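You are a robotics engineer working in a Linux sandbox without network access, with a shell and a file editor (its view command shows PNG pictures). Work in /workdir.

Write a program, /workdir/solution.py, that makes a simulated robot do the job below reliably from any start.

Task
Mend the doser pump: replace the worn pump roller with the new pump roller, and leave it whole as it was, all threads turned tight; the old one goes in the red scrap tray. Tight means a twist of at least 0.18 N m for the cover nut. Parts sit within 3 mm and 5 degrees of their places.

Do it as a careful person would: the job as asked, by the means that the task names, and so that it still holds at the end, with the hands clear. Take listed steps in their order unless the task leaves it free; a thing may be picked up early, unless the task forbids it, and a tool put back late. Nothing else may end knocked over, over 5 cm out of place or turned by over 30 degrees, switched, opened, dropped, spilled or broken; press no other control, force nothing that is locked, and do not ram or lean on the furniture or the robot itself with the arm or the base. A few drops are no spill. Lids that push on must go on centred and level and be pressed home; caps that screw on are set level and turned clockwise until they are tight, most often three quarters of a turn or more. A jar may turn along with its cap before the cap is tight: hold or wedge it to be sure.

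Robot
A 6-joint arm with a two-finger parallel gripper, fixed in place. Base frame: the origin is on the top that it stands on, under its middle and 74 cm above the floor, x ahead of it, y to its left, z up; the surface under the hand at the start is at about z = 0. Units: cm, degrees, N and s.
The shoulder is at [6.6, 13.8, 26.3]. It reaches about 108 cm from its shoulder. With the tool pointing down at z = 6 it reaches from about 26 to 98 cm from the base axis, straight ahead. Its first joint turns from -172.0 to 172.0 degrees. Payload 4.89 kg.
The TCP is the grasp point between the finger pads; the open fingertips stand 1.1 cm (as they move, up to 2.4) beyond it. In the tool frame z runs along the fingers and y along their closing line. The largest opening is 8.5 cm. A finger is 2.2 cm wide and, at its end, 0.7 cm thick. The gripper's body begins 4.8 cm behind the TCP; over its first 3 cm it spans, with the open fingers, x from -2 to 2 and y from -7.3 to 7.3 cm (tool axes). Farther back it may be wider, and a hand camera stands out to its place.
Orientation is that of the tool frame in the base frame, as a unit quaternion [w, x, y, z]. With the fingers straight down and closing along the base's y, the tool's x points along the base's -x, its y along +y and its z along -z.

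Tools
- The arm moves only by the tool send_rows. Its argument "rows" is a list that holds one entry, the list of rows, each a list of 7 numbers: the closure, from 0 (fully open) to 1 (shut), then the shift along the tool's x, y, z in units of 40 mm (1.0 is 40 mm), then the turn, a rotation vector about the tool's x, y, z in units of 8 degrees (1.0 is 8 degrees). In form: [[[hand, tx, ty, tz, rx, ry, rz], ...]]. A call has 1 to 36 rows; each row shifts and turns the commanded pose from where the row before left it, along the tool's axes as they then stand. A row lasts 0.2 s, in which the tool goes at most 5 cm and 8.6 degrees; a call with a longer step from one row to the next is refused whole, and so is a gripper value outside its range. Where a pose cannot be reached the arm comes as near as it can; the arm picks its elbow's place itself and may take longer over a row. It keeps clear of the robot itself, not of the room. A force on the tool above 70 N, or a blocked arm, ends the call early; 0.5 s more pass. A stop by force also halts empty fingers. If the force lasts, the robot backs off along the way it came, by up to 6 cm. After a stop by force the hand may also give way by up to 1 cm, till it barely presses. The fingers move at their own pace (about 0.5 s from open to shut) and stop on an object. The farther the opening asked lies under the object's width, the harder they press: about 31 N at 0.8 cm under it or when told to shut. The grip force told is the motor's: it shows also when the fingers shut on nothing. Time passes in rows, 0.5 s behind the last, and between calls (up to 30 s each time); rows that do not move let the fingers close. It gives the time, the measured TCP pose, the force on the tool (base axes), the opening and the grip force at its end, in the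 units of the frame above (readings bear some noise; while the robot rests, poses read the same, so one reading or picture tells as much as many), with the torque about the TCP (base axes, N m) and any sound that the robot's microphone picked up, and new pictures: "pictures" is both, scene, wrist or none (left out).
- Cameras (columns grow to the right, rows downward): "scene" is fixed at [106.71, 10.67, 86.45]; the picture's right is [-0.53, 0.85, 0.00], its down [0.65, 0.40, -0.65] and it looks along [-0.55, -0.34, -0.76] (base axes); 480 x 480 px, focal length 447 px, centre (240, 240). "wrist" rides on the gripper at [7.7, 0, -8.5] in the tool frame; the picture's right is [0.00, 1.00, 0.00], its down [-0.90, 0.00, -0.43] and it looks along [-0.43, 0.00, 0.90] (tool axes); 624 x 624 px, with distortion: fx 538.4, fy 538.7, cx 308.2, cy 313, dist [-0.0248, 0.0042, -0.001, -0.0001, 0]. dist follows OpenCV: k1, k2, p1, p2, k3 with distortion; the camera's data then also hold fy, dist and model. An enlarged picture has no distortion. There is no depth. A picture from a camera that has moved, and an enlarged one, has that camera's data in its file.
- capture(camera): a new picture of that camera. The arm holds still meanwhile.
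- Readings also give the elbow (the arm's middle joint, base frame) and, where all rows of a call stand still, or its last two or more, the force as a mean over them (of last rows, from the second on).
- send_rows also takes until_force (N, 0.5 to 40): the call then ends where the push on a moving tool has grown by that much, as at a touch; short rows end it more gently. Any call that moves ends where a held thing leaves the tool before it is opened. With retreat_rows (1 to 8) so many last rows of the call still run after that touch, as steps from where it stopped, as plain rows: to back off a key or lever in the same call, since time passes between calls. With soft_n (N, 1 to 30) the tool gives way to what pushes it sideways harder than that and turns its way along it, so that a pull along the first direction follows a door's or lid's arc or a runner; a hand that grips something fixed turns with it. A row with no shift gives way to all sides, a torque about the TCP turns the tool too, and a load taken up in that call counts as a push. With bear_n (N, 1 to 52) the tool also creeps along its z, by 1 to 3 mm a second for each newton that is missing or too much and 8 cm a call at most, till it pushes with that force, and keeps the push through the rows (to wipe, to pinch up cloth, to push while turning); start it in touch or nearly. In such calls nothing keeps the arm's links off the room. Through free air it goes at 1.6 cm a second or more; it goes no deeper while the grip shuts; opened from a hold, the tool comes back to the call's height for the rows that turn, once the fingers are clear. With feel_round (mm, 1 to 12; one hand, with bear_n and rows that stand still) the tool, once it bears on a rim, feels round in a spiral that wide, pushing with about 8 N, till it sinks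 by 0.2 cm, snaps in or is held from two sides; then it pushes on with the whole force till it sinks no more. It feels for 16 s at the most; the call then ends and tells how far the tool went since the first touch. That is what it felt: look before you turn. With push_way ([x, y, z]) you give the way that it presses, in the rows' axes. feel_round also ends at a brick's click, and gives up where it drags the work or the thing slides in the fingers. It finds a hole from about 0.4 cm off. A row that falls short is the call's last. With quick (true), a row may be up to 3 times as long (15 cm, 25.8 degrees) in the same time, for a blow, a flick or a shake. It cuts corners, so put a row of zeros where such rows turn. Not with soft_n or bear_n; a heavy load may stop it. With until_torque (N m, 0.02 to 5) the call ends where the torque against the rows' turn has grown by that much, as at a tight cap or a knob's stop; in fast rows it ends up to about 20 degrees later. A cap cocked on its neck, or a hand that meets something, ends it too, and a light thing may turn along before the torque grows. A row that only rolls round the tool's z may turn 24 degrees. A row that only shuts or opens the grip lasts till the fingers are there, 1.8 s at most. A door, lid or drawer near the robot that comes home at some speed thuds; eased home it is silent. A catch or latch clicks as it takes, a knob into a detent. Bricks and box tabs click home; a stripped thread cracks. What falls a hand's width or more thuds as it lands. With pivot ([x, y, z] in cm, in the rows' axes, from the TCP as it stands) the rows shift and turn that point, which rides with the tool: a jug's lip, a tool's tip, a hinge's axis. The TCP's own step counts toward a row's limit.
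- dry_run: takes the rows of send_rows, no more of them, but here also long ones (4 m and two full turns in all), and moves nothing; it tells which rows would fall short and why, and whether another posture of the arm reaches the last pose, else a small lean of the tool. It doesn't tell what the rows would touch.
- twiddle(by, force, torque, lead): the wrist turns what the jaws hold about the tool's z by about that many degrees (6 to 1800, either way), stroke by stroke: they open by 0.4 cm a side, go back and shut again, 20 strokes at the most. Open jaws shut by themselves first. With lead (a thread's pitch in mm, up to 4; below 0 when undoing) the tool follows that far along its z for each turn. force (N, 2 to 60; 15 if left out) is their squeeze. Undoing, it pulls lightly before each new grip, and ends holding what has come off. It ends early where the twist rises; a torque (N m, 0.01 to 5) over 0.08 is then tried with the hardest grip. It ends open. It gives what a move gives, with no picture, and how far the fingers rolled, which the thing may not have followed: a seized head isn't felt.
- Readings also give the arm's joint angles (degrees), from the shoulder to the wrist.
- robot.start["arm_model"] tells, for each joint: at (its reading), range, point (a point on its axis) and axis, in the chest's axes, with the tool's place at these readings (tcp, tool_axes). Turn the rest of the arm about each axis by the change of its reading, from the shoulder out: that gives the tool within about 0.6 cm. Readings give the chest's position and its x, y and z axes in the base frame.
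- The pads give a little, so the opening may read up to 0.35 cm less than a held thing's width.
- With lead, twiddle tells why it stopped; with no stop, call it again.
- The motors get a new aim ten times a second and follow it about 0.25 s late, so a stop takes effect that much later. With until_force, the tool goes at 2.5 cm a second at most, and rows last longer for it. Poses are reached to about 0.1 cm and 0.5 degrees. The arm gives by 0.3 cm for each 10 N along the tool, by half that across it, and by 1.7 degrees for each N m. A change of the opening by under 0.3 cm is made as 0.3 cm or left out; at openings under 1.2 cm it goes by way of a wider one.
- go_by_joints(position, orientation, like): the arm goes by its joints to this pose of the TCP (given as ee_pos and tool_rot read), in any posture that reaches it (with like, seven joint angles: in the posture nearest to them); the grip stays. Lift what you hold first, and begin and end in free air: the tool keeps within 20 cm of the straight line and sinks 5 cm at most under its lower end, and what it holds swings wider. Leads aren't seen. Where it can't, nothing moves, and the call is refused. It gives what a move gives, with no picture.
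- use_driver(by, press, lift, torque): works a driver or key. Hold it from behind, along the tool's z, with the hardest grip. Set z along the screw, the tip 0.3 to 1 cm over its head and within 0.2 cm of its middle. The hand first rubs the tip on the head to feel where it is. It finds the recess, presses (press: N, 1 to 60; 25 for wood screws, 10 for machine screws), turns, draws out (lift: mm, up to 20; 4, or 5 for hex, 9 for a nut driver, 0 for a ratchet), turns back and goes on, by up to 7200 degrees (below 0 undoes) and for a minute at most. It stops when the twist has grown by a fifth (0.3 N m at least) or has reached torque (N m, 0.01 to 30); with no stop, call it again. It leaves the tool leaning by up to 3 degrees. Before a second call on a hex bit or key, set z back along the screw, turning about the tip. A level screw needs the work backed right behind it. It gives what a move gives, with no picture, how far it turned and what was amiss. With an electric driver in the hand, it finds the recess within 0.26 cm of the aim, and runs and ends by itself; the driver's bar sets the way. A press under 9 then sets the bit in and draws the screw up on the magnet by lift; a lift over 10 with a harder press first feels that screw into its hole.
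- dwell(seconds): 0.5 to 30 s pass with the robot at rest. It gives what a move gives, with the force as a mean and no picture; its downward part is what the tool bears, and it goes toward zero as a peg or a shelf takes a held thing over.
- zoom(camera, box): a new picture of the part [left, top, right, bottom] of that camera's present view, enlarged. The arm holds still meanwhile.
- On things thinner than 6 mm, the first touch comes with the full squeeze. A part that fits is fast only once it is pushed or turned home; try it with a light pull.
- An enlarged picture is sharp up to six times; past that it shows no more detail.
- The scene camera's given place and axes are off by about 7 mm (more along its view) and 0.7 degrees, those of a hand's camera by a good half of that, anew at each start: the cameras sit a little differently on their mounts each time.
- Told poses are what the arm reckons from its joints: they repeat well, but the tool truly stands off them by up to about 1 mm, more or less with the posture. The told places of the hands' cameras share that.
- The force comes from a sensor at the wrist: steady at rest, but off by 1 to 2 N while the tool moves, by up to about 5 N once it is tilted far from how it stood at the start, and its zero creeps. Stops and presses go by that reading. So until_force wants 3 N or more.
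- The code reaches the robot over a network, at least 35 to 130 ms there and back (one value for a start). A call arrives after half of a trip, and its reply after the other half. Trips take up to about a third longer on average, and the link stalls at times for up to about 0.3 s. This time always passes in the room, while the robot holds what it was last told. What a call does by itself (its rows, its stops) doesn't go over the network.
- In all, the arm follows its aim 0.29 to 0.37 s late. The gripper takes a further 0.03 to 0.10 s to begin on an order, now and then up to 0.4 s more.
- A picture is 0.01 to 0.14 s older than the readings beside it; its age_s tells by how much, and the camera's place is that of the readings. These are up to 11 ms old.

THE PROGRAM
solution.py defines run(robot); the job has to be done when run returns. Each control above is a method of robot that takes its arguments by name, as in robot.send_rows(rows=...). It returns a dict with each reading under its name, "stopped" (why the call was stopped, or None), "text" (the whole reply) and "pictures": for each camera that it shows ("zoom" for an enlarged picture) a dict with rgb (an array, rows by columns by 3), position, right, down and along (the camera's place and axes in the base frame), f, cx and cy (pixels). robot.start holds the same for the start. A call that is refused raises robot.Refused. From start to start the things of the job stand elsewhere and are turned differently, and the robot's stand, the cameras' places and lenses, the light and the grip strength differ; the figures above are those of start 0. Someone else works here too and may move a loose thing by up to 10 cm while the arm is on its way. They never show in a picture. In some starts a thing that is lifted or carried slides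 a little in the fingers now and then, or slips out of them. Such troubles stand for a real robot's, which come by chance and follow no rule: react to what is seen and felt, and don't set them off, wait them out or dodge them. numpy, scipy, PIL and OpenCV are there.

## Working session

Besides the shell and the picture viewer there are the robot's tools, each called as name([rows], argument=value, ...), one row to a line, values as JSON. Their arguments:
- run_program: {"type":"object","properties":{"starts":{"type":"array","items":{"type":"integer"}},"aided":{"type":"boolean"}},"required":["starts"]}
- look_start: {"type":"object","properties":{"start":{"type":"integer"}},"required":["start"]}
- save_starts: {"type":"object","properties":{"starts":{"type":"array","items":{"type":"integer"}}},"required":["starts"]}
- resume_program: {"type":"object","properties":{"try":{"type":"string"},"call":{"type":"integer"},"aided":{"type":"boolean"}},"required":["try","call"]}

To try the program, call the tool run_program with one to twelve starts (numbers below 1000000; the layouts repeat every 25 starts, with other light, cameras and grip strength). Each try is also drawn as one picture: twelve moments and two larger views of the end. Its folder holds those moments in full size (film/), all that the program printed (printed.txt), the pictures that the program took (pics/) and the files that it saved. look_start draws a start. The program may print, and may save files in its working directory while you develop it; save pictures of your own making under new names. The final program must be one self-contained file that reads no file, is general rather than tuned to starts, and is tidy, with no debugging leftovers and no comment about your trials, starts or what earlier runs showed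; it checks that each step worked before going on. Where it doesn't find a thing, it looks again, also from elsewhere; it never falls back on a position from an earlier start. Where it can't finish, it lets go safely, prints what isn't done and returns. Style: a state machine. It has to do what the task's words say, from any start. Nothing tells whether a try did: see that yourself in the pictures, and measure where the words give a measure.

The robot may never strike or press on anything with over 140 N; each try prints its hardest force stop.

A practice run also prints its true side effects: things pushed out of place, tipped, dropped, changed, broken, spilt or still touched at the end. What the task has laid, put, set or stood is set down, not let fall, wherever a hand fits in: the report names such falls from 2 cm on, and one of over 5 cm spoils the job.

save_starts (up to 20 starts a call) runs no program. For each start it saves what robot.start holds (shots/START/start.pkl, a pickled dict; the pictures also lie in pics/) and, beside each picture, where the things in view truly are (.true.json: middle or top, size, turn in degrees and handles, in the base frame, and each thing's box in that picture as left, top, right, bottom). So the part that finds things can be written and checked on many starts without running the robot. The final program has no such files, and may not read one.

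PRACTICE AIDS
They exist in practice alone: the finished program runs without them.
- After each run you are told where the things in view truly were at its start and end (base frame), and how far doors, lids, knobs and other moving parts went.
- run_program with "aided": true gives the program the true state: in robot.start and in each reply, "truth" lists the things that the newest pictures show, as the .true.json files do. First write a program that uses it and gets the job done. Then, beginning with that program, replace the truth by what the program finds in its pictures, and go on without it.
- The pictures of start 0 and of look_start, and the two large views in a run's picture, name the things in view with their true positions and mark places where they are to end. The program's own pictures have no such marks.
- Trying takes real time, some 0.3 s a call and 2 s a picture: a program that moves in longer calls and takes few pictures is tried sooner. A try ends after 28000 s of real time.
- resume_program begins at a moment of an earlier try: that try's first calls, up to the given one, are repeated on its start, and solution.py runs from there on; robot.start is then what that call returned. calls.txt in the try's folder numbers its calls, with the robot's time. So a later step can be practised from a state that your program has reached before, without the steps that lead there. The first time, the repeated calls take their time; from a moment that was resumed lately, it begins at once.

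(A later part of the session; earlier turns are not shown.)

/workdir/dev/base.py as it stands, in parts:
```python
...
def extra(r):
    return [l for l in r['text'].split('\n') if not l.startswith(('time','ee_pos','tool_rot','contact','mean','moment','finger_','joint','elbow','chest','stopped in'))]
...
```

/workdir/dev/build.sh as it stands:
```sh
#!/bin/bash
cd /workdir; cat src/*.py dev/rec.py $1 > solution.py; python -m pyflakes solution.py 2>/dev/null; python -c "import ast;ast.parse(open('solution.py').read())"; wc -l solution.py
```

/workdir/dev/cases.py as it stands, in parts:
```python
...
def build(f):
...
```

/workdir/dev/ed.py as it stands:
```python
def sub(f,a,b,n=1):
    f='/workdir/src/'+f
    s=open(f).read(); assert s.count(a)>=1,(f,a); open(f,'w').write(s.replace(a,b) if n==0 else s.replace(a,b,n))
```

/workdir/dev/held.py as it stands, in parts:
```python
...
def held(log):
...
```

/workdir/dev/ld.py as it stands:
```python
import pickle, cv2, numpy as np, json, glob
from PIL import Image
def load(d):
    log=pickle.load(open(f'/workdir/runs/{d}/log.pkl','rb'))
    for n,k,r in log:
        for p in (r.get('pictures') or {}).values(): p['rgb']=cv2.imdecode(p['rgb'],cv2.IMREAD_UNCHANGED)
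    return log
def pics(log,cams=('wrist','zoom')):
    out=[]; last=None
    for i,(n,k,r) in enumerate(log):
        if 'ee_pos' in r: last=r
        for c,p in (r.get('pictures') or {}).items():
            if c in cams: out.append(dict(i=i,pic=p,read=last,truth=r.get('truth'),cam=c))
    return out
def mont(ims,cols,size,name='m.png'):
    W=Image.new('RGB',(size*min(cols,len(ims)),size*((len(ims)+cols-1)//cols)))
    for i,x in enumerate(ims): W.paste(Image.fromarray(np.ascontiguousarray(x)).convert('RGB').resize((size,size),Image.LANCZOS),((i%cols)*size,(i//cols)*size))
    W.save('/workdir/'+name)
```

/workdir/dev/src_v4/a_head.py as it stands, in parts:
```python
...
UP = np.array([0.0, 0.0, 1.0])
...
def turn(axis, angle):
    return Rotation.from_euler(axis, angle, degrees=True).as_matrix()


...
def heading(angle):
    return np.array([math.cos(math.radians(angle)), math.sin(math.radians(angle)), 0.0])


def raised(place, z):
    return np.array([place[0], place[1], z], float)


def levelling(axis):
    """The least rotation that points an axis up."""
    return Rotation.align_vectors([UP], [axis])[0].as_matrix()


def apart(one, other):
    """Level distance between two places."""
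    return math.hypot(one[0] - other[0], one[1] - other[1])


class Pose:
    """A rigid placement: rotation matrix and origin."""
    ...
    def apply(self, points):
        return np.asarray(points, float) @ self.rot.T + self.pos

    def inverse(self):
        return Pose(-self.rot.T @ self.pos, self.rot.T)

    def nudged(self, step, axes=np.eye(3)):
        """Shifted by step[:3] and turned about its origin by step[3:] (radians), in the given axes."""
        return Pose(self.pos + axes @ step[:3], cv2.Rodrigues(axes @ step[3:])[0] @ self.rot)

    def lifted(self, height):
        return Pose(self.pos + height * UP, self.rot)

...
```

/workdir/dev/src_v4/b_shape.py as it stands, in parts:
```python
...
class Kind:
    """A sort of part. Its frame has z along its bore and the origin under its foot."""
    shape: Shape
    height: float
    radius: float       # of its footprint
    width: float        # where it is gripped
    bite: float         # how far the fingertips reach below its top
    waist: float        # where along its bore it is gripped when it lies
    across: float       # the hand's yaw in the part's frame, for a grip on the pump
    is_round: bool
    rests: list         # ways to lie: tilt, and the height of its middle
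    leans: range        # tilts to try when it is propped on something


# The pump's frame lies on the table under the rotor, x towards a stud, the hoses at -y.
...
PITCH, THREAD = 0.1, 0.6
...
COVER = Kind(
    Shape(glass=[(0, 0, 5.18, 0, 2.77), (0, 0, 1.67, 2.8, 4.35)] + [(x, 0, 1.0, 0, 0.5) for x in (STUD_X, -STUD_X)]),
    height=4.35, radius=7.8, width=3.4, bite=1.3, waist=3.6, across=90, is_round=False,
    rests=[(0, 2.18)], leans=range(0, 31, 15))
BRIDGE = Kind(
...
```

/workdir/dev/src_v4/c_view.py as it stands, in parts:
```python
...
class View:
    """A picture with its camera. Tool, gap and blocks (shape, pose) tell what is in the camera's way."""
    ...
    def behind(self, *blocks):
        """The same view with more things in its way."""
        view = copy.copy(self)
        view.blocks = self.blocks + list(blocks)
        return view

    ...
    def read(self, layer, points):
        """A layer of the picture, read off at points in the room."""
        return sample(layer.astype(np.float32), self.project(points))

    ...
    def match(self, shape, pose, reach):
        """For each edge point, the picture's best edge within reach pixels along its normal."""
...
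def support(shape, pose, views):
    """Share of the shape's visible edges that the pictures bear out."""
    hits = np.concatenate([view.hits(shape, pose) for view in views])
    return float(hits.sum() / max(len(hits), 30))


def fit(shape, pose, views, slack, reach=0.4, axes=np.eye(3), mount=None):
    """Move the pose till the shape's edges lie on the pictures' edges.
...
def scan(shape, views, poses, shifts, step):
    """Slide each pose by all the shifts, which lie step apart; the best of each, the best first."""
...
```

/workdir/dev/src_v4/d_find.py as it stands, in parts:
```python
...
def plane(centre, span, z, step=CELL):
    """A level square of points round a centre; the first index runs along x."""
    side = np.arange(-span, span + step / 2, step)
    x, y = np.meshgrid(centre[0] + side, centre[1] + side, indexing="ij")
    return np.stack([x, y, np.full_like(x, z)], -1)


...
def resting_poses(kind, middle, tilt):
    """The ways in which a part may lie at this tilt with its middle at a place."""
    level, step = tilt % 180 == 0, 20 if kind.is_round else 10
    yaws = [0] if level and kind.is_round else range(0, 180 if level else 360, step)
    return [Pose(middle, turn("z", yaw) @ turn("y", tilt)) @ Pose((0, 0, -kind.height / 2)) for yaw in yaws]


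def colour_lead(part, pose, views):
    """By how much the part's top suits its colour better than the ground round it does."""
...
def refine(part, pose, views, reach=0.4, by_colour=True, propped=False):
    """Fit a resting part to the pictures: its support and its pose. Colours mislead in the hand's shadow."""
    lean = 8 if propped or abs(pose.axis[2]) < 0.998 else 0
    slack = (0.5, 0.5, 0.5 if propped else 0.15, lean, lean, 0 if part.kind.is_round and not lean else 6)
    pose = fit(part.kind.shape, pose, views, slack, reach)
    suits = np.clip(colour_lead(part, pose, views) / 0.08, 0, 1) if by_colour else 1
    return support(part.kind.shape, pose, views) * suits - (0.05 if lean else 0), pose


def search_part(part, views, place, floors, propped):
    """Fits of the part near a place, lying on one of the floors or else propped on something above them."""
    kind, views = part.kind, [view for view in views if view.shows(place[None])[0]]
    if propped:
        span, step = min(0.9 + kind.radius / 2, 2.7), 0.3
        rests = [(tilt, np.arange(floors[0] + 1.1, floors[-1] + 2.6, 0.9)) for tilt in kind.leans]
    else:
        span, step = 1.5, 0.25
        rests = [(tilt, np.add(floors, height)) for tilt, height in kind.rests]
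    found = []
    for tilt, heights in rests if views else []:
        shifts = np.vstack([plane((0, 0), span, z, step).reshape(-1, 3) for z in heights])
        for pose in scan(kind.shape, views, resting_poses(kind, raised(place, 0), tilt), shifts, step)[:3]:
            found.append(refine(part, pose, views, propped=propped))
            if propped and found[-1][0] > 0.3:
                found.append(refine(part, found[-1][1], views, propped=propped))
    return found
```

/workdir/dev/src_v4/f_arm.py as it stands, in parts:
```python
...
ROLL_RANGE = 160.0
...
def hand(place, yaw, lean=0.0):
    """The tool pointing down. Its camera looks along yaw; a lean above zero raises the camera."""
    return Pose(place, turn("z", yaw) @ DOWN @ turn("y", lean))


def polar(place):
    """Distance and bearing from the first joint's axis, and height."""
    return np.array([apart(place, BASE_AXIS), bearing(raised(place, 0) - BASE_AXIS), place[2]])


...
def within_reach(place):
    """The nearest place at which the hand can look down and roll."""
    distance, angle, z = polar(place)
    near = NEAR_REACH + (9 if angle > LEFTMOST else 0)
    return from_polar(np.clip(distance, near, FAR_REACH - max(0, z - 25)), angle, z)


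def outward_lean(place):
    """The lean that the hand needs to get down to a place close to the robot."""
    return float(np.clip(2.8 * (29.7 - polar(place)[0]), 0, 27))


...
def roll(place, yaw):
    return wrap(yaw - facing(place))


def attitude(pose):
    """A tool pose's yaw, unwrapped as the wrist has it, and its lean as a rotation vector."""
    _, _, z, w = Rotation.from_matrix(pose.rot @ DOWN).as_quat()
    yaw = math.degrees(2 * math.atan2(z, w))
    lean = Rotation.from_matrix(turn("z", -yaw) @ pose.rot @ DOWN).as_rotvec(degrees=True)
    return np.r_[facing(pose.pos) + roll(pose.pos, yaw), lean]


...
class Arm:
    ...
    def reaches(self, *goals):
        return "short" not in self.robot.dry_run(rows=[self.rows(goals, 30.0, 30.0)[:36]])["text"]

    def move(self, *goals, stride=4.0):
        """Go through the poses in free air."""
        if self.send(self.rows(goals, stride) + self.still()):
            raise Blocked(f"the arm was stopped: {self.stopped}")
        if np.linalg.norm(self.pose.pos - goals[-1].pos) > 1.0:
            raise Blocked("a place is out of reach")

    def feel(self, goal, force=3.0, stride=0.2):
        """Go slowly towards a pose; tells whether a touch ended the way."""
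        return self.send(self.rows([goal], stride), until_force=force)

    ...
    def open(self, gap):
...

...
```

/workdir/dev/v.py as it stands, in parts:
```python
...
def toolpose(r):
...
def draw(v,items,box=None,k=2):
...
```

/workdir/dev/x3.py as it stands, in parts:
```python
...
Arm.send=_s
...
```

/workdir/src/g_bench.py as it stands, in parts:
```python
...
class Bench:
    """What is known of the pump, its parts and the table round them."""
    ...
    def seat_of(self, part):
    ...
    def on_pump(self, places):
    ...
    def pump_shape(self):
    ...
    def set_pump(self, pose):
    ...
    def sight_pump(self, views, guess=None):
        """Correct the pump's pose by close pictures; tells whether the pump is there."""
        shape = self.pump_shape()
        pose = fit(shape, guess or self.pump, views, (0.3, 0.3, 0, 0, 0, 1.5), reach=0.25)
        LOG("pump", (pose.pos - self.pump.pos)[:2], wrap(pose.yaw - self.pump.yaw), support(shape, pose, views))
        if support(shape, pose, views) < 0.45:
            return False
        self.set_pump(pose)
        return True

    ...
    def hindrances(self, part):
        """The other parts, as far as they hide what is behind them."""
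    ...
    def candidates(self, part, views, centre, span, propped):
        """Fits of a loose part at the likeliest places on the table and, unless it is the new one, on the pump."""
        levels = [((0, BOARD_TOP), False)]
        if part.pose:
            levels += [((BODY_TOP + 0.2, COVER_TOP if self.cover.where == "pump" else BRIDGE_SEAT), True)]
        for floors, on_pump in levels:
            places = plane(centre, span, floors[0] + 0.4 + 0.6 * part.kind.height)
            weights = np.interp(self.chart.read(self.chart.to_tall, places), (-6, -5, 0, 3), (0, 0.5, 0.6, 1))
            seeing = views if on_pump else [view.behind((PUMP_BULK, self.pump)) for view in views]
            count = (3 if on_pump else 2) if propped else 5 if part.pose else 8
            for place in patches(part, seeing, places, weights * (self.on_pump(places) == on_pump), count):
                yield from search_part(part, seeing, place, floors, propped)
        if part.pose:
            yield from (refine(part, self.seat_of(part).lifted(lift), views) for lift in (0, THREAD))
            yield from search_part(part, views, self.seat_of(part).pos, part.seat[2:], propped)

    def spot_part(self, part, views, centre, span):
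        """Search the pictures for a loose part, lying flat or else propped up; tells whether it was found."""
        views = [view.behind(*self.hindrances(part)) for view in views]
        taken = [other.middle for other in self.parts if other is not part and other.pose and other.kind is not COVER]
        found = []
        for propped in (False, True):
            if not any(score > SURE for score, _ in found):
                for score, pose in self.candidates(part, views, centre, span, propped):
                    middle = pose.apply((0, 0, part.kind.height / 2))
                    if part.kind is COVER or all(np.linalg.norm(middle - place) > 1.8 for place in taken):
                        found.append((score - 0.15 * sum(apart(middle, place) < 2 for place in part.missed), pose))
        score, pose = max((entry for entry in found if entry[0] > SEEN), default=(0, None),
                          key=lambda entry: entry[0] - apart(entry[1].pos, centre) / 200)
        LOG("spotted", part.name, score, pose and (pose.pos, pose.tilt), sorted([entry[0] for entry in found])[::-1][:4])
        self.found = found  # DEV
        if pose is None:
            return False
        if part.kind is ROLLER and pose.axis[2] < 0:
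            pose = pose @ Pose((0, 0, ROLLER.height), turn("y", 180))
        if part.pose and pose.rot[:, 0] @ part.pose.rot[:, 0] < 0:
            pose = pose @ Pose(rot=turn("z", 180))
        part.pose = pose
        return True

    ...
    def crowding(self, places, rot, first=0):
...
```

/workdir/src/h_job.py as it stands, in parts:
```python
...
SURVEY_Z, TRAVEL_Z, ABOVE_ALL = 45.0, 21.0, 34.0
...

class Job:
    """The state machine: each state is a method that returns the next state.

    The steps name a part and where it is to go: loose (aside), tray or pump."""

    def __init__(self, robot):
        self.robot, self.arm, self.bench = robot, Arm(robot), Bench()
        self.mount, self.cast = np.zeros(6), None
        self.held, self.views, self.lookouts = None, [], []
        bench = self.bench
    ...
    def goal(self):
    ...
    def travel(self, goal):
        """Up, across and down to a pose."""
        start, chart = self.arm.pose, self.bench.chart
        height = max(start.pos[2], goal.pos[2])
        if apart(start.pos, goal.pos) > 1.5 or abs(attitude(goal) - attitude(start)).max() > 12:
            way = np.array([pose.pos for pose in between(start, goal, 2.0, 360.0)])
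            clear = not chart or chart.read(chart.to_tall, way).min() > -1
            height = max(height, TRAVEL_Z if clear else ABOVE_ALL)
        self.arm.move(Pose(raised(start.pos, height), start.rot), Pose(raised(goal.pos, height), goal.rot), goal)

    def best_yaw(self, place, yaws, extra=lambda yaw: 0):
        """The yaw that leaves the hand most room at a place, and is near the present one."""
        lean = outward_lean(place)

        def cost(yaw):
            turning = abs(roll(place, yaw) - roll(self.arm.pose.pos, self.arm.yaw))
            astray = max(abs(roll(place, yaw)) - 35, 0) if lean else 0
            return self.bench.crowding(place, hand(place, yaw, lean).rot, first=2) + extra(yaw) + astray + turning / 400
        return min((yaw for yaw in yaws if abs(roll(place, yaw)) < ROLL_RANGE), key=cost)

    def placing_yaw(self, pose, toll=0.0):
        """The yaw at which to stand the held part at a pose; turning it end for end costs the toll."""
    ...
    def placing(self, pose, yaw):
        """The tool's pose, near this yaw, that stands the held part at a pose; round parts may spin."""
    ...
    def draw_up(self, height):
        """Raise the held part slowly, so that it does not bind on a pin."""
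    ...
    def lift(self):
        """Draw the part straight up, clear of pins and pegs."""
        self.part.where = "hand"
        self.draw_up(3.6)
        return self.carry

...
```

View /workdir/m.png

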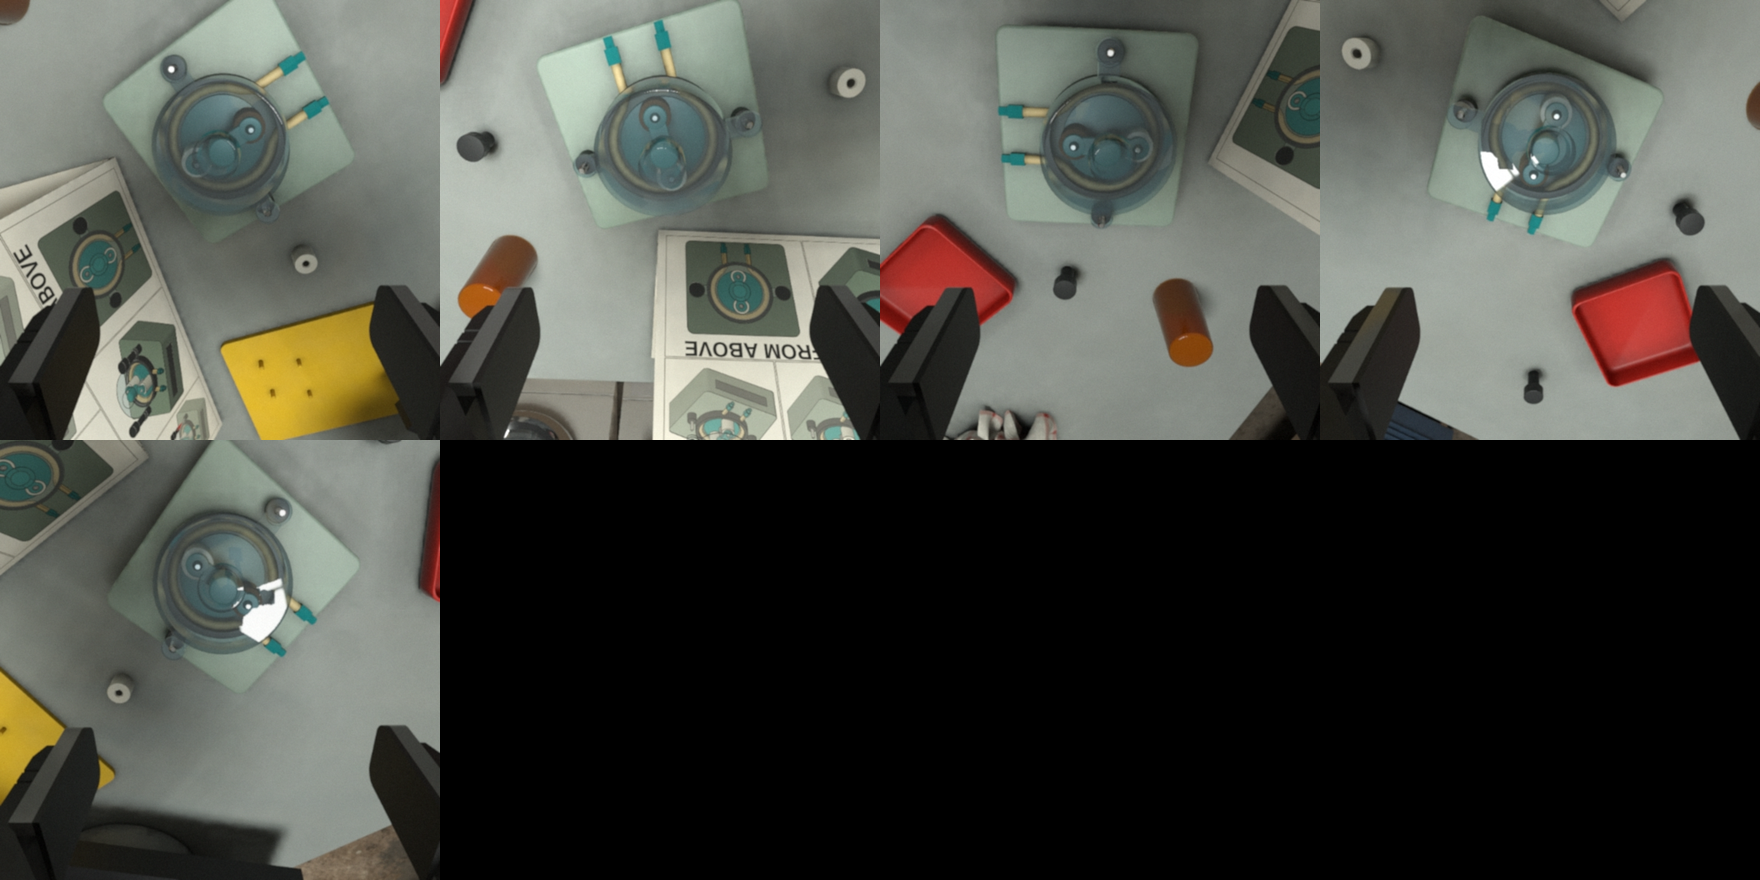

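```bash
cd /workdir; cp -r src dev/src_v4_run017 2>/dev/null; cat > dev/x3_replay.py <<'E'
E
(timeout 500 python dev/replay.py src dev/x3.py 017_start11 2>&1 | tail -3); ls dev/cases | grep 017
```

```text
Not done: cover, to go on the pump.
Not done: cover nut 1, to go on the pump.
Not done: cover nut 2, to go on the pump.
017_start11_155.pkl
017_start11_165.pkl
017_start11_175.pkl
017_start11_185.pkl
017_start11_195.pkl
017_start11_22.pkl
```

```bash
cd /workdir; cat > dev/t1.py <<'E'
src=open('/workdir/dev/cases.py').read().split("if __name__")[0]; exec(src)
c,b,part,views,tr=build('/workdir/dev/cases/017_start11_155.pkl')
print(tr)
vs=[v.behind(*b.hindrances(part)) for v in views]
seat=b.seat_of(part)
for t in (-12,-9,-6,6,9,12):
    g=seat@Pose((0,0,0.8),turn('y',t))
    s,p=refine(part,g,vs,propped=True); s2,p2=refine(part,p,vs,propped=True)
    print(t,round(s,2),round(s2,2),(b.pump.inverse()@p2).pos,round(p2.tilt,1),p2.apply((0,0,2.18)),round(support(COVER.shape,p2,vs),2),round(colour_lead(part,p2,vs),3), round(support(COVER.shape,p2,views),2))
    if t in(-9,9): globals()['P%d'%(t>0)]=p2
print([ (o.name) for o in b.parts if o is not part and o.pose and o.where!='hand'])
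mont([draw(v,[(COVER.shape,P)],(seat.pos,9),3) for P in (P0,P1) for v in vs[:3]],3,560)
E
python dev/t1.py
```

```text
[{'name': 'pump cover', 'centre': [49.1, -4.5, 10.2], 'size': [15.6, 10.4, 4.4], 'yaw': -27.0, 'tilt': 9, 'foot_top_z': [6.6, 13.8]}]
-12 0.31 0.35 [-0.049 -0.018  7.435] 4.3 [48.732 -4.49   9.609] 0.4 0.96 0.4
-9 0.35 0.39 [-0.09  -0.026  7.299] 4.5 [48.634 -4.502  9.473] 0.44 0.922 0.43
-6 0.35 0.34 [-0.04   0.028  7.297] 3.2 [48.802 -4.482  9.474] 0.39 0.954 0.39
6 0.49 0.54 [-0.06  -0.076  8.015] 8.9 [49.049 -4.52  10.168] 0.59 0.981 0.59
9 0.42 0.53 [-0.062 -0.072  8.009] 8.8 [49.049 -4.525 10.163] 0.58 0.981 0.58
12 0.4 0.51 [-0.069 -0.054  7.999] 8.5 [49.049 -4.526 10.156] 0.56 0.981 0.56
['cover nut 1', 'cover nut 2', 'rotor bridge', 'worn roller', 'sound roller', 'new roller']
```

View /workdir/m.png

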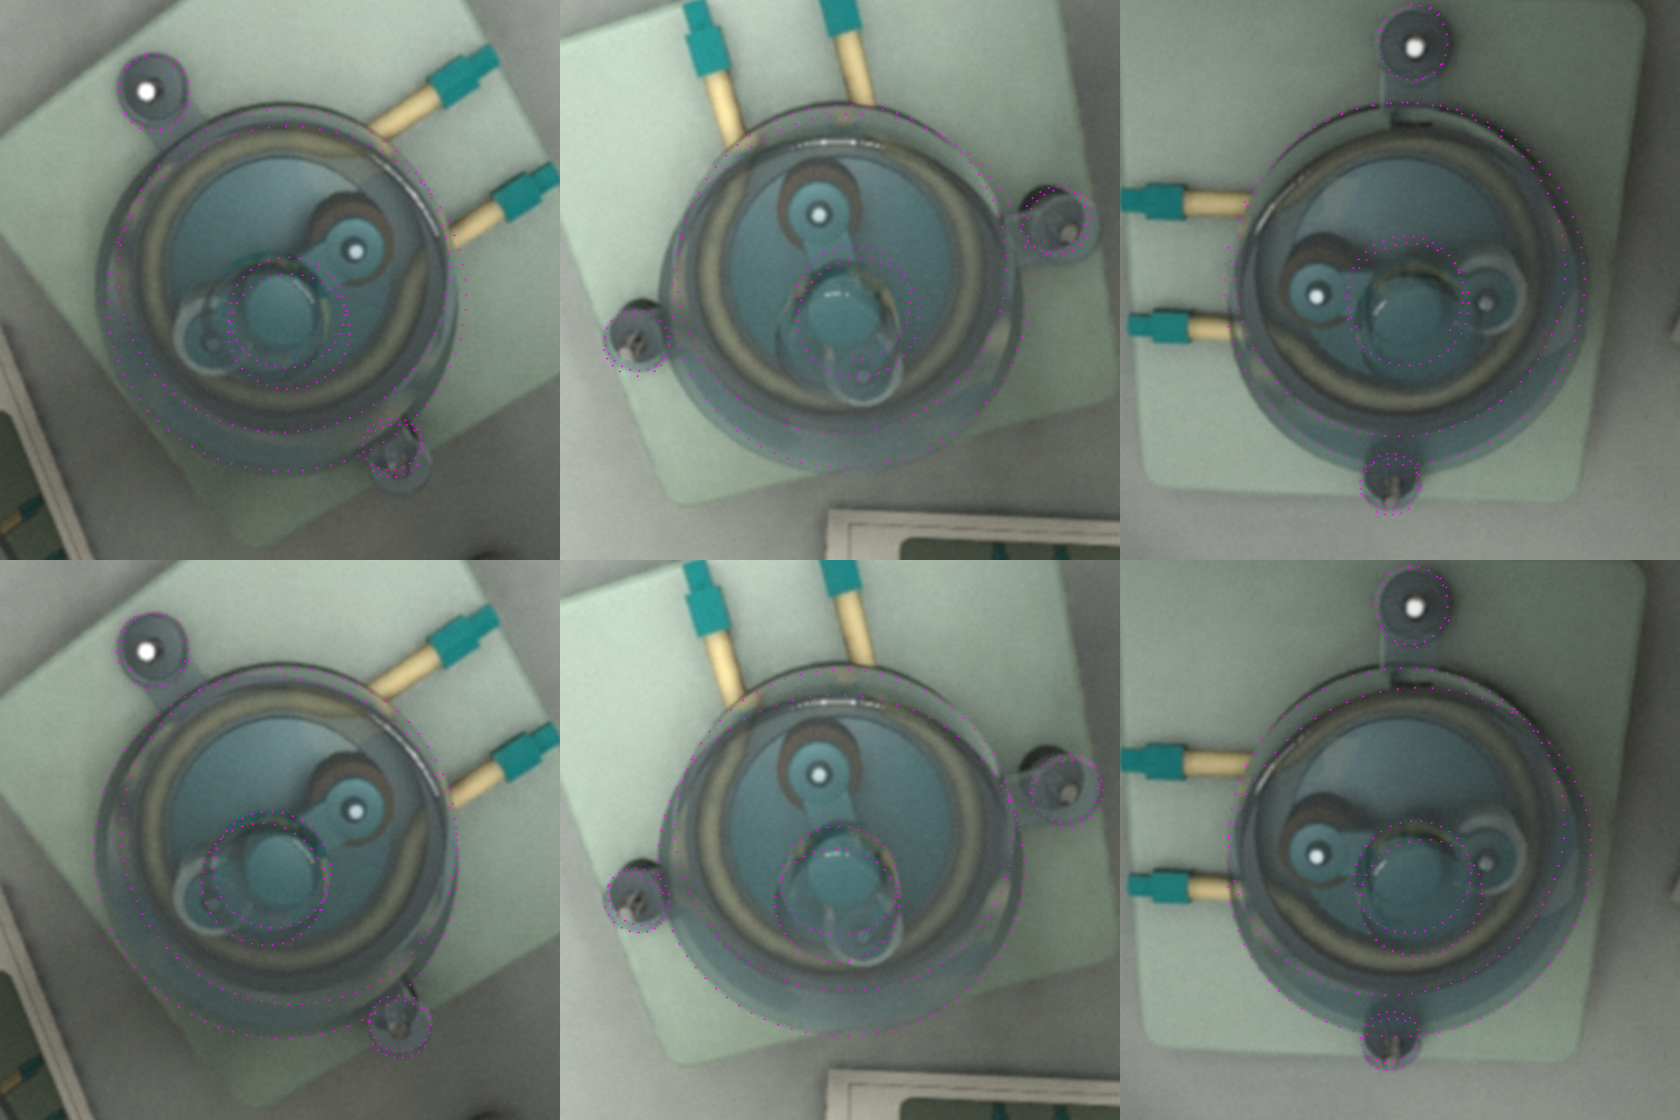

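```bash
cd /workdir; python - <<'E'
exec(open('/workdir/dev/v.py').read())
log=load('017_start3')
for i in list(range(326,333))+list(range(351,372)):
    n,k,r=log[i]
    if 'ee_pos' in r:
        p=toolpose(r); print(i,n,len(k['rows'][0]) if 'rows' in k else '',r['ee_pos'],np.round(attitude(p)),np.round(polar(p.pos)),r['contact_force'],r['stopped'],[l for l in r['text'].split('\n') if 'short' in l or 'reach' in l][:1], r.get('joint_angles') or r.get('joint angles'))
print(log[361][2]['text'])
E
cat runs/01[57]*/trace.txt | grep -E "^ *[0-9]+ pump " | awk '{print $NF}' | sort -n | uniq -c | head -30 | tr '\n' ';'
```

```text
326 send_rows 15 [19.39, 18.66, 8.35] [-15.   0.  20.  -0.] [23. 54.  8.] [-0.3, 0.1, 0.1] None [] [7.8, -7.4, 0.0, 158.2, 132.9, 82.2, 21.8]
328 send_rows 3 [20.29, 18.46, 6.73] [-15.  -0.  20.  -0.] [23. 52.  7.] [-0.1, -0.5, 0.2] None [] [7.4, -0.9, 0.0, 158.1, 139.1, 82.7, 21.4]
329 send_rows 10 [19.97, 18.52, 5.64] [-15.  -0.  19.  -0.] [23. 53.  6.] [-0.2, -0.3, 0.4] None [] [7.6, 2.5, 0.0, 159.1, 143.5, 82.6, 21.7]
330 send_rows 2 [19.97, 18.52, 5.63] [-15.  -0.  19.  -0.] [23. 53.  6.] [-0.5, 0.0, 0.2] None [] [7.6, 2.5, 0.0, 159.1, 143.5, 82.6, 21.7]
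331 send_rows 2 [19.97, 18.52, 5.64] [-15.  -0.  19.  -0.] [23. 53.  6.] [-0.2, 0.2, 0.3] None [] [7.6, 2.5, 0.0, 159.1, 143.5, 82.6, 21.7]
332 send_rows 5 [19.91, 18.5, 9.62] [-15.  -0.  19.  -0.] [23. 53. 10.] [-0.3, 0.1, -0.3] None [] [7.6, -10.3, 0.0, 156.5, 128.1, 82.6, 21.7]
351 send_rows 16 [19.02, 19.73, 8.31] [60.  0. 19.  0.] [24. 57.  8.] [-0.5, 0.4, 0.2] None [] [32.2, 1.0, 0.0, 151.2, 135.0, 98.7, -26.5]
353 send_rows 3 [19.44, 20.53, 6.67] [60. -0. 19.  0.] [25. 57.  7.] [-0.4, 0.3, -0.4] None [] [33.2, 6.1, 0.0, 150.9, 140.2, 98.5, -25.4]
354 send_rows 10 [19.23, 19.84, 4.44] [60.  1. 19.  0.] [24. 56.  4.] [-0.7, 0.4, -0.1] stopped in row 10: the force on the tool changed by as much as was asked; the commanded pose now lies on the row's line, as far along as the tool got [] [31.7, 11.3, 0.0, 152.8, 147.2, 98.3, -27.0]
355 send_rows 3 [19.23, 19.83, 4.53] [60.  0. 19. -0.] [24. 56.  5.] [-0.9, 0.6, -0.3] None [] [31.8, 11.1, 0.0, 152.8, 147.0, 98.3, -27.0]
356 send_rows 2 [19.22, 19.83, 4.53] [60.  0. 19. -0.] [24. 56.  5.] [-0.3, 0.5, -0.6] None [] [31.8, 11.1, 0.0, 152.8, 146.9, 98.3, -27.0]
357 send_rows 8 [19.27, 19.82, 8.18] [60.  0. 19. -0.] [24. 56.  8.] [-0.3, 0.4, -0.9] None [] [31.7, 1.4, 0.0, 151.2, 135.7, 98.3, -27.0]
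358 send_rows 2 [19.31, 19.98, 8.45] [60.  2. 15.  0.] [24. 56.  8.] [-0.5, 0.3, -0.5] None [] [29.5, -1.2, 0.0, 153.0, 137.5, 96.0, -30.1]
359 send_rows 2 [19.31, 19.98, 8.45] [60.  2. 15.  0.] [24. 56.  8.] [-0.4, 0.3, -0.3] None [] [29.5, -1.2, 0.0, 153.0, 137.5, 96.0, -30.1]
360 send_rows 2 [19.31, 19.98, 8.45] [60.  2. 15.  0.] [24. 56.  8.] [-0.5, 0.4, -0.4] None [] [29.5, -1.2, 0.0, 153.0, 137.5, 96.0, -30.1]
361 send_rows 28 [19.51, 20.31, 34.08] [64.  2. 15. -0.] [24. 56. 34.] [-0.3, 0.5, -0.5] None ["out of reach, approached as far as the arm can: row 9 (row 9: the arm would meet the robot's body; short by 0.5 cm and 4.0 degrees)"] [30.4, -30.0, 0.0, 124.9, 81.4, 96.4, -32.8]
362 send_rows 2 [19.51, 20.3, 34.07] [64.  2. 15. -0.] [24. 56. 34.] [-0.3, 0.4, -0.4] None [] [30.4, -30.0, 0.0, 124.9, 81.4, 96.4, -32.8]
363 send_rows 5 [19.51, 20.31, 35.59] [64.  2. 15. -0.] [24. 56. 36.] [-0.6, 0.3, -0.7] None ["out of reach, approached as far as the arm can: row 2 (row 2: the arm would meet the robot's body; short by 1.7 cm and 0.0 degrees)"] [30.4, -30.2, 0.0, 122.7, 79.1, 96.4, -32.8]
364 send_rows 2 [19.51, 20.31, 35.58] [64.  2. 15. -0.] [24. 56. 36.] [-0.5, 0.3, -0.7] None [] [30.4, -30.2, 0.0, 122.7, 79.1, 96.4, -32.8]
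365 send_rows 5 [19.51, 20.31, 35.58] [64.  2. 15. -0.] [24. 56. 36.] [-0.6, 0.4, -0.6] None ["out of reach, approached as far as the arm can: row 1 (row 1: the arm would meet the robot's body; short by 1.7 cm and 0.0 degrees)"] [30.4, -30.2, 0.0, 122.7, 79.1, 96.4, -32.8]
366 send_rows 2 [19.51, 20.31, 35.58] [64.  2. 15. -0.] [24. 56. 36.] [-0.4, 0.3, -0.8] None [] [30.4, -30.2, 0.0, 122.7, 79.1, 96.4, -32.8]
367 send_rows 5 [19.51, 20.31, 35.58] [64.  2. 15. -0.] [24. 56. 36.] [-0.5, 0.4, -0.7] None ["out of reach, approached as far as the arm can: row 1 (row 1: the arm would meet the robot's body; short by 1.7 cm and 0.0 degrees)"] [30.4, -30.2, 0.0, 122.7, 79.1, 96.4, -32.8]
368 send_rows 2 [19.51, 20.31, 35.58] [64.  2. 15. -0.] [24. 56. 36.] [-0.5, 0.2, -0.7] None [] [30.4, -30.2, 0.0, 122.7, 79.1, 96.4, -32.8]
369 send_rows 5 [19.51, 20.31, 35.58] [64.  2. 15. -0.] [24. 56. 36.] [-0.3, 0.2, -0.7] None ["out of reach, approached as far as the arm can: row 1 (row 1: the arm would meet the robot's body; short by 1.7 cm and 0.0 degrees)"] [30.4, -30.2, 0.0, 122.7, 79.1, 96.4, -32.8]
370 send_rows 2 [19.51, 20.31, 35.58] [64.  2. 15. -0.] [24. 56. 36.] [-0.3, 0.2, -0.7] None [] [30.4, -30.2, 0.0, 122.7, 79.1, 96.4, -32.8]
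371 send_rows 3 [19.51, 20.31, 35.58] [64.  2. 15. -0.] [24. 56. 36.] [-0.4, 0.4, -0.7] None [] [30.4, -30.2, 0.0, 122.7, 79.1, 96.4, -32.8]
time: 800.1
ee_pos: [19.51, 20.31, 34.08]
tool_rot: [-0.118, -0.525, 0.841, -0.054]
contact_force: [-0.3, 0.5, -0.5]
moment: [-0.07, 0.0, 0.02]
finger_gap: 8.52
finger_force: 0.1
joint angles: [30.4, -30.0, 0.0, 124.9, 81.4, 96.4, -32.8]
elbow: [-12.69, -10.2, 63.09]
out of reach, approached as far as the arm can: row 9 (row 9: the arm would meet the robot's body; short by 0.5 cm and 4.0 degrees)
joints allow a turn about the tool's z of: [200.0, -140.0]
chest position: [-0.01, 0.0, 26.29]
chest axes: [[1.0, 0.0, 0.0], [0.0, 1.0, 0.0], [0.0, 0.0, 1.0]]
      2 0.44;      2 0.45;      2 0.50;      1 0.51;      3 0.52;      1 0.53;      2 0.54;      7 0.55;     11 0.56;      9 0.57;     13 0.58;     17 0.59;     10 0.60;     12 0.61;     18 0.62;     15 0.63;     15 0.64;     21 0.65;     10 0.66;     11 0.67;      8 0.68;     13 0.69;      9 0.70;      6 0.71;      8 0.72;      6 0.73;     12 0.74;     10 0.75;     12 0.76;     16 0.77;
```

```bash
cd /workdir; cat > dev/t2.py <<'E'
exec(open('/workdir/dev/v.py').read())
import re
LOG=lambda *a:None
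rng=np.random.default_rng(0)
for run in ['017_start7','017_start11','017_start2','017_start5','017_start9','017_start6']:
    tr=open(f'/workdir/runs/{run}/trace.txt').read().split('\n'); log=load(run)
    v=[float(x) for x in re.findall(r'-?\d+\.?\d*',[l for l in tr if re.match(r' *\d+ survey ',l)][-1])]; mount=np.r_[v[6:9],np.radians(v[9:12])]; pump=Pose(v[2:5],turn('z',v[5]))
    def view(i):
        j=i
        while 'ee_pos' not in log[j][2]: j-=1
        r=log[j][2]; return View(log[i][2]['pictures']['wrist'],toolpose(r),r['finger_gap'],mount)
    b=Bench(); b.set_pump(pump)
    # first approach view: whole pump
    i=[int(l.split()[0]) for l in tr if re.match(r' *\d+ pump ',l)][0]; vs=[view(i)]; sh=b.pump_shape()
    out=[]
    for d in (0,0.3,0.5,0.7,1,2,4):
        ss=[]
        for k in range(6 if d else 1):
            g=Pose(pump.pos+d*heading(60*k+10),pump.rot); p=fit(sh,g,vs,(0.3,0.3,0,0,0,1.5),reach=0.25)
            if apart(p.pos,pump.pos)>0.25 or not d: ss.append(support(sh,p,vs))
        out.append((d,round(max(ss,default=0),2)))
    print(run,out)
    L=[int(l.split()[0]) for l in tr if re.match(r' *\d+ brown ',l)]
    if L:
        vs=[view(L[0]),view(L[0]-2)]; b.bridge.where=b.cover.where='loose'; b.bridge.pose=None
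        for n in b.nuts: n.where='loose'; n.pose=None
        vs=[x.behind(*b.hindrances(b.cover)) for x in vs]; seat=b.seat_of(b.cover); r=[]
        for g in [seat]+[seat@Pose((0,0,.8),turn(a,t)) for a in 'xy' for t in (-9,9)]:
            s,p=refine(b.cover,g,vs,propped=True); s2,p=refine(b.cover,p,vs,propped=True); r.append(round(max(s,s2),2))
        print('   cover on the open pump',r)
E
python dev/t2.py
```

```text
017_start7 [(0, 0.62), (0.3, 0.27), (0.5, 0.24), (0.7, 0.24), (1, 0.18), (2, 0.18), (4, 0.14)]
   cover on the open pump [np.float64(0.31), np.float64(0.3), np.float64(0.3), np.float64(0.25), np.float64(0.32)]
017_start11 [(0, 0.56), (0.3, 0.29), (0.5, 0.23), (0.7, 0.19), (1, 0.15), (2, 0.12), (4, 0.08)]
017_start2 [(0, 0.65), (0.3, 0.28), (0.5, 0.26), (0.7, 0.21), (1, 0.21), (2, 0.15), (4, 0.13)]
   cover on the open pump [np.float64(0.34), np.float64(0.31), np.float64(0.33), np.float64(0.32), np.float64(0.35)]
017_start5 [(0, 0.54), (0.3, 0.25), (0.5, 0.19), (0.7, 0.19), (1, 0.16), (2, 0.13), (4, 0.12)]
   cover on the open pump [np.float64(0.32), np.float64(0.32), np.float64(0.31), np.float64(0.28), np.float64(0.33)]
017_start9 [(0, 0.76), (0.3, 0.26), (0.5, 0.28), (0.7, 0.28), (1, 0.24), (2, 0.18), (4, 0.12)]
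   cover on the open pump [np.float64(0.34), np.float64(0.22), np.float64(0.31), np.float64(0.34), np.float64(0.22)]
017_start6 [(0, 0.68), (0.3, 0.29), (0.5, 0.24), (0.7, 0.25), (1, 0.21), (2, 0.18), (4, 0.14)]
   cover on the open pump [np.float64(0.33), np.float64(0.26), np.float64(0.33), np.float64(0.24), np.float64(0.31)]
```

```bash
cd /workdir; cat dev/ed.py; python - <<'E'
import sys; sys.path.insert(0,'dev')
from ed import sub
sub('b_shape.py','''    leans: range        # tilts to try when it is propped on something
''','''    leans: range        # tilts to try when it is propped on something
    clarity: float = 1  # how well its edges show
''')
sub('b_shape.py','''rests=[(0, 2.18)], leans=range(0, 31, 15))''','''rests=[(0, 2.18)], leans=range(0, 31, 10), clarity=0.87)''')
sub('d_find.py','''    return support(part.kind.shape, pose, views) * suits - (0.05 if lean else 0), pose
''','''    return support(part.kind.shape, pose, views) / part.kind.clarity * suits - (0.05 if lean else 0), pose


def fits(part, guesses, views, propped):
    """Fits of the part from each guess; a promising one of a propped part is fitted once more."""
    for guess in guesses:
        score, pose = refine(part, guess, views, propped=propped)
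        yield score, pose
        if propped and score > 0.3:
            yield refine(part, pose, views, propped=True)
''')
sub('d_find.py','''    found = []
    for tilt, heights in rests if views else []:
        shifts = np.vstack([plane((0, 0), span, z, step).reshape(-1, 3) for z in heights])
        for pose in scan(kind.shape, views, resting_poses(kind, raised(place, 0), tilt), shifts, step)[:3]:
            found.append(refine(part, pose, views, propped=propped))
            if propped and found[-1][0] > 0.3:
                found.append(refine(part, found[-1][1], views, propped=propped))
    return found
''','''    for tilt, heights in rests if views else []:
        shifts = np.vstack([plane((0, 0), span, z, step).reshape(-1, 3) for z in heights])
        guesses = scan(kind.shape, views, resting_poses(kind, raised(place, 0), tilt), shifts, step)
        yield from fits(part, guesses[:3], views, propped)


def hung_poses(seat):
    """The ways in which a part may hang on its pins or studs short of its seat."""
    leans = [np.eye(3)] + [turn(axis, tilt) for axis in "xy" for tilt in (-8, 8)]
    return [seat @ Pose((0, 0, lift), lean) for lift in (0.5, 1.2, 2.0) for lean in leans]
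''')
sub('g_bench.py','''            yield from (refine(part, self.seat_of(part).lifted(lift), views) for lift in (0, THREAD))
            yield from search_part(part, views, self.seat_of(part).pos, part.seat[2:], propped)
''','''            seat = self.seat_of(part)
            yield from fits(part, hung_poses(seat) if propped else (seat, seat.lifted(THREAD)), views, propped)
            yield from search_part(part, views, seat.pos, part.seat[2:], propped)
''')
sub('g_bench.py','''"""Fits of a loose part at the likeliest places on the table and, unless it is the new one, on the pump."""''','''"""Fits of a loose part at the likeliest places on the table and, if it was seen before, on the pump."""''')
sub('g_bench.py','''        if support(shape, pose, views) < 0.45:''','''        if support(shape, pose, views) < 0.37:''')
sub('h_job.py','''        self.arm.move(Pose(raised(start.pos, height), start.rot), Pose(raised(goal.pos, height), goal.rot), goal)
''','''        self.arm.move(*climb(start, height), *climb(goal, height)[::-1], goal)
''')
sub('h_job.py','''class Job:
''','''def climb(pose, height):
    """Poses that lead up from a pose to a height. High up, the hand has less reach both in and out."""
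    low = Pose(raised(pose.pos, max(pose.pos[2], min(height, TRAVEL_Z))), pose.rot)
    return [low] if height <= low.pos[2] else [low, Pose(within_reach(raised(pose.pos, height)), pose.rot)]


class Job:
''')
sub('h_job.py','''        """The yaw that leaves the hand most room at a place, and is near the present one."""
        lean = outward_lean(place)

        def cost(yaw):
            turning = abs(roll(place, yaw) - roll(self.arm.pose.pos, self.arm.yaw))
            astray = max(abs(roll(place, yaw)) - 35, 0) if lean else 0
            return self.bench.crowding(place, hand(place, yaw, lean).rot, first=2) + extra(yaw) + astray + turning / 400
        return min((yaw for yaw in yaws if abs(roll(place, yaw)) < ROLL_RANGE), key=cost)
''','''        """The yaw that leaves the hand most room at a place, and is near the present one."""
        lean = outward_lean(place)

        def cost(yaw):
            turning = abs(roll(place, yaw) - roll(self.arm.pose.pos, self.arm.yaw))
            astray = max(abs(roll(place, yaw) - 15) - 35, 0) if lean else 0
            return self.bench.crowding(place, hand(place, yaw, lean).rot, first=2) + extra(yaw) + astray + turning / 400
        ranked = sorted((yaw for yaw in yaws if abs(roll(place, yaw)) < ROLL_RANGE), key=cost)
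        return next((yaw for yaw in ranked if not lean or self.arm.reaches(hand(place, yaw, lean))), ranked[0])
''')
sub('h_job.py','''        """Draw the part straight up, clear of pins and pegs."""
        self.part.where = "hand"
        self.draw_up(3.6)
''','''        """Draw the part straight up, clear of pins and pegs; if it hangs askew on them, level it first."""
        part, pose = self.part, self.arm.pose @ self.held
        part.where = "hand"
        if 4 < pose.tilt < 16 and apart(pose.pos, self.bench.seat_of(part).pos) < 0.8:
            rise = part.kind.radius * math.sin(math.radians(pose.tilt))
            level = Pose(pose.pos + rise * UP, levelling(pose.axis) @ pose.rot)
            self.arm.feel(level @ self.held.inverse(), 40.0, 0.2)
        self.draw_up(3.6)
''')
E
timeout 550 python dev/cases.py '017_start11_1[56]*' v
```

```text
def sub(f,a,b,n=1):
    f='/workdir/src/'+f
    s=open(f).read(); assert s.count(a)>=1,(f,a); open(f,'w').write(s.replace(a,b) if n==0 else s.replace(a,b,n))
ok   017_start11_155 cover n5 z30 [0.63 0.47 0.41] err 0.06 tilt 9 | true ([49.1, -4.5, 10.2], 9) 51s
ok   017_start11_165 cover n5 z45 [0.69 0.6  0.53] err 0.08 tilt 9 | true ([49.1, -4.5, 10.2], 9) 51s
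Counter({'ok  ': 2})
```

```bash
cd /workdir; cat > dev/x4.py <<'E'
# practice only: let go of the cover and the bridge askew just over their pins, to exercise the recovery
import random as _rnd
_job=[]; _init=Job.__init__; _lift=Job.lift; _n={}
def _i(self,robot):
    _init(self,robot); _job.append(self); _rnd.seed(int(abs(robot.start['ee_pos'][0]*1000+robot.start['ee_pos'][1]*77))+5)
Job.__init__=_i
def lift(self):
    p=self.part; arm=self.arm; k=_n.get(p.name,0); _n[p.name]=k+1
    state=_lift(self)
    if k<{'cover':2,'rotor bridge':2,'new roller':1}.get(p.name,0) and (p.name=='new roller' or self.bench.on_pump(arm.pose.pos)):
        if p.name!='new roller':
            seat=self.placing(self.bench.seat_of(p),arm.yaw)
            h=_rnd.uniform(2.8,4.2) if p.name=='cover' else _rnd.uniform(1.5,3.0)
            arm.move(seat.lifted(h).nudged(np.r_[_rnd.gauss(0,.08),_rnd.gauss(0,.08),0,_rnd.gauss(0,.05),_rnd.gauss(0,.05),_rnd.gauss(0,.02)]))
        arm.open(arm.gap+0.8); LOG('DROP',p.name,self.goal,arm.pose.pos); arm.open(0.0); raise Slipped
    return state
Job.lift=lift
_done=Job.step_done
def step_done(self):
    if self.part.name=='rotor bridge' and self.goal=='loose' and self.bench.pump.pos[0]>40: print('practice stop'); return None
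    return _done(self)
Job.step_done=step_done
E
dev/build.sh dev/x4.py
```

```text
1725 solution.py
```

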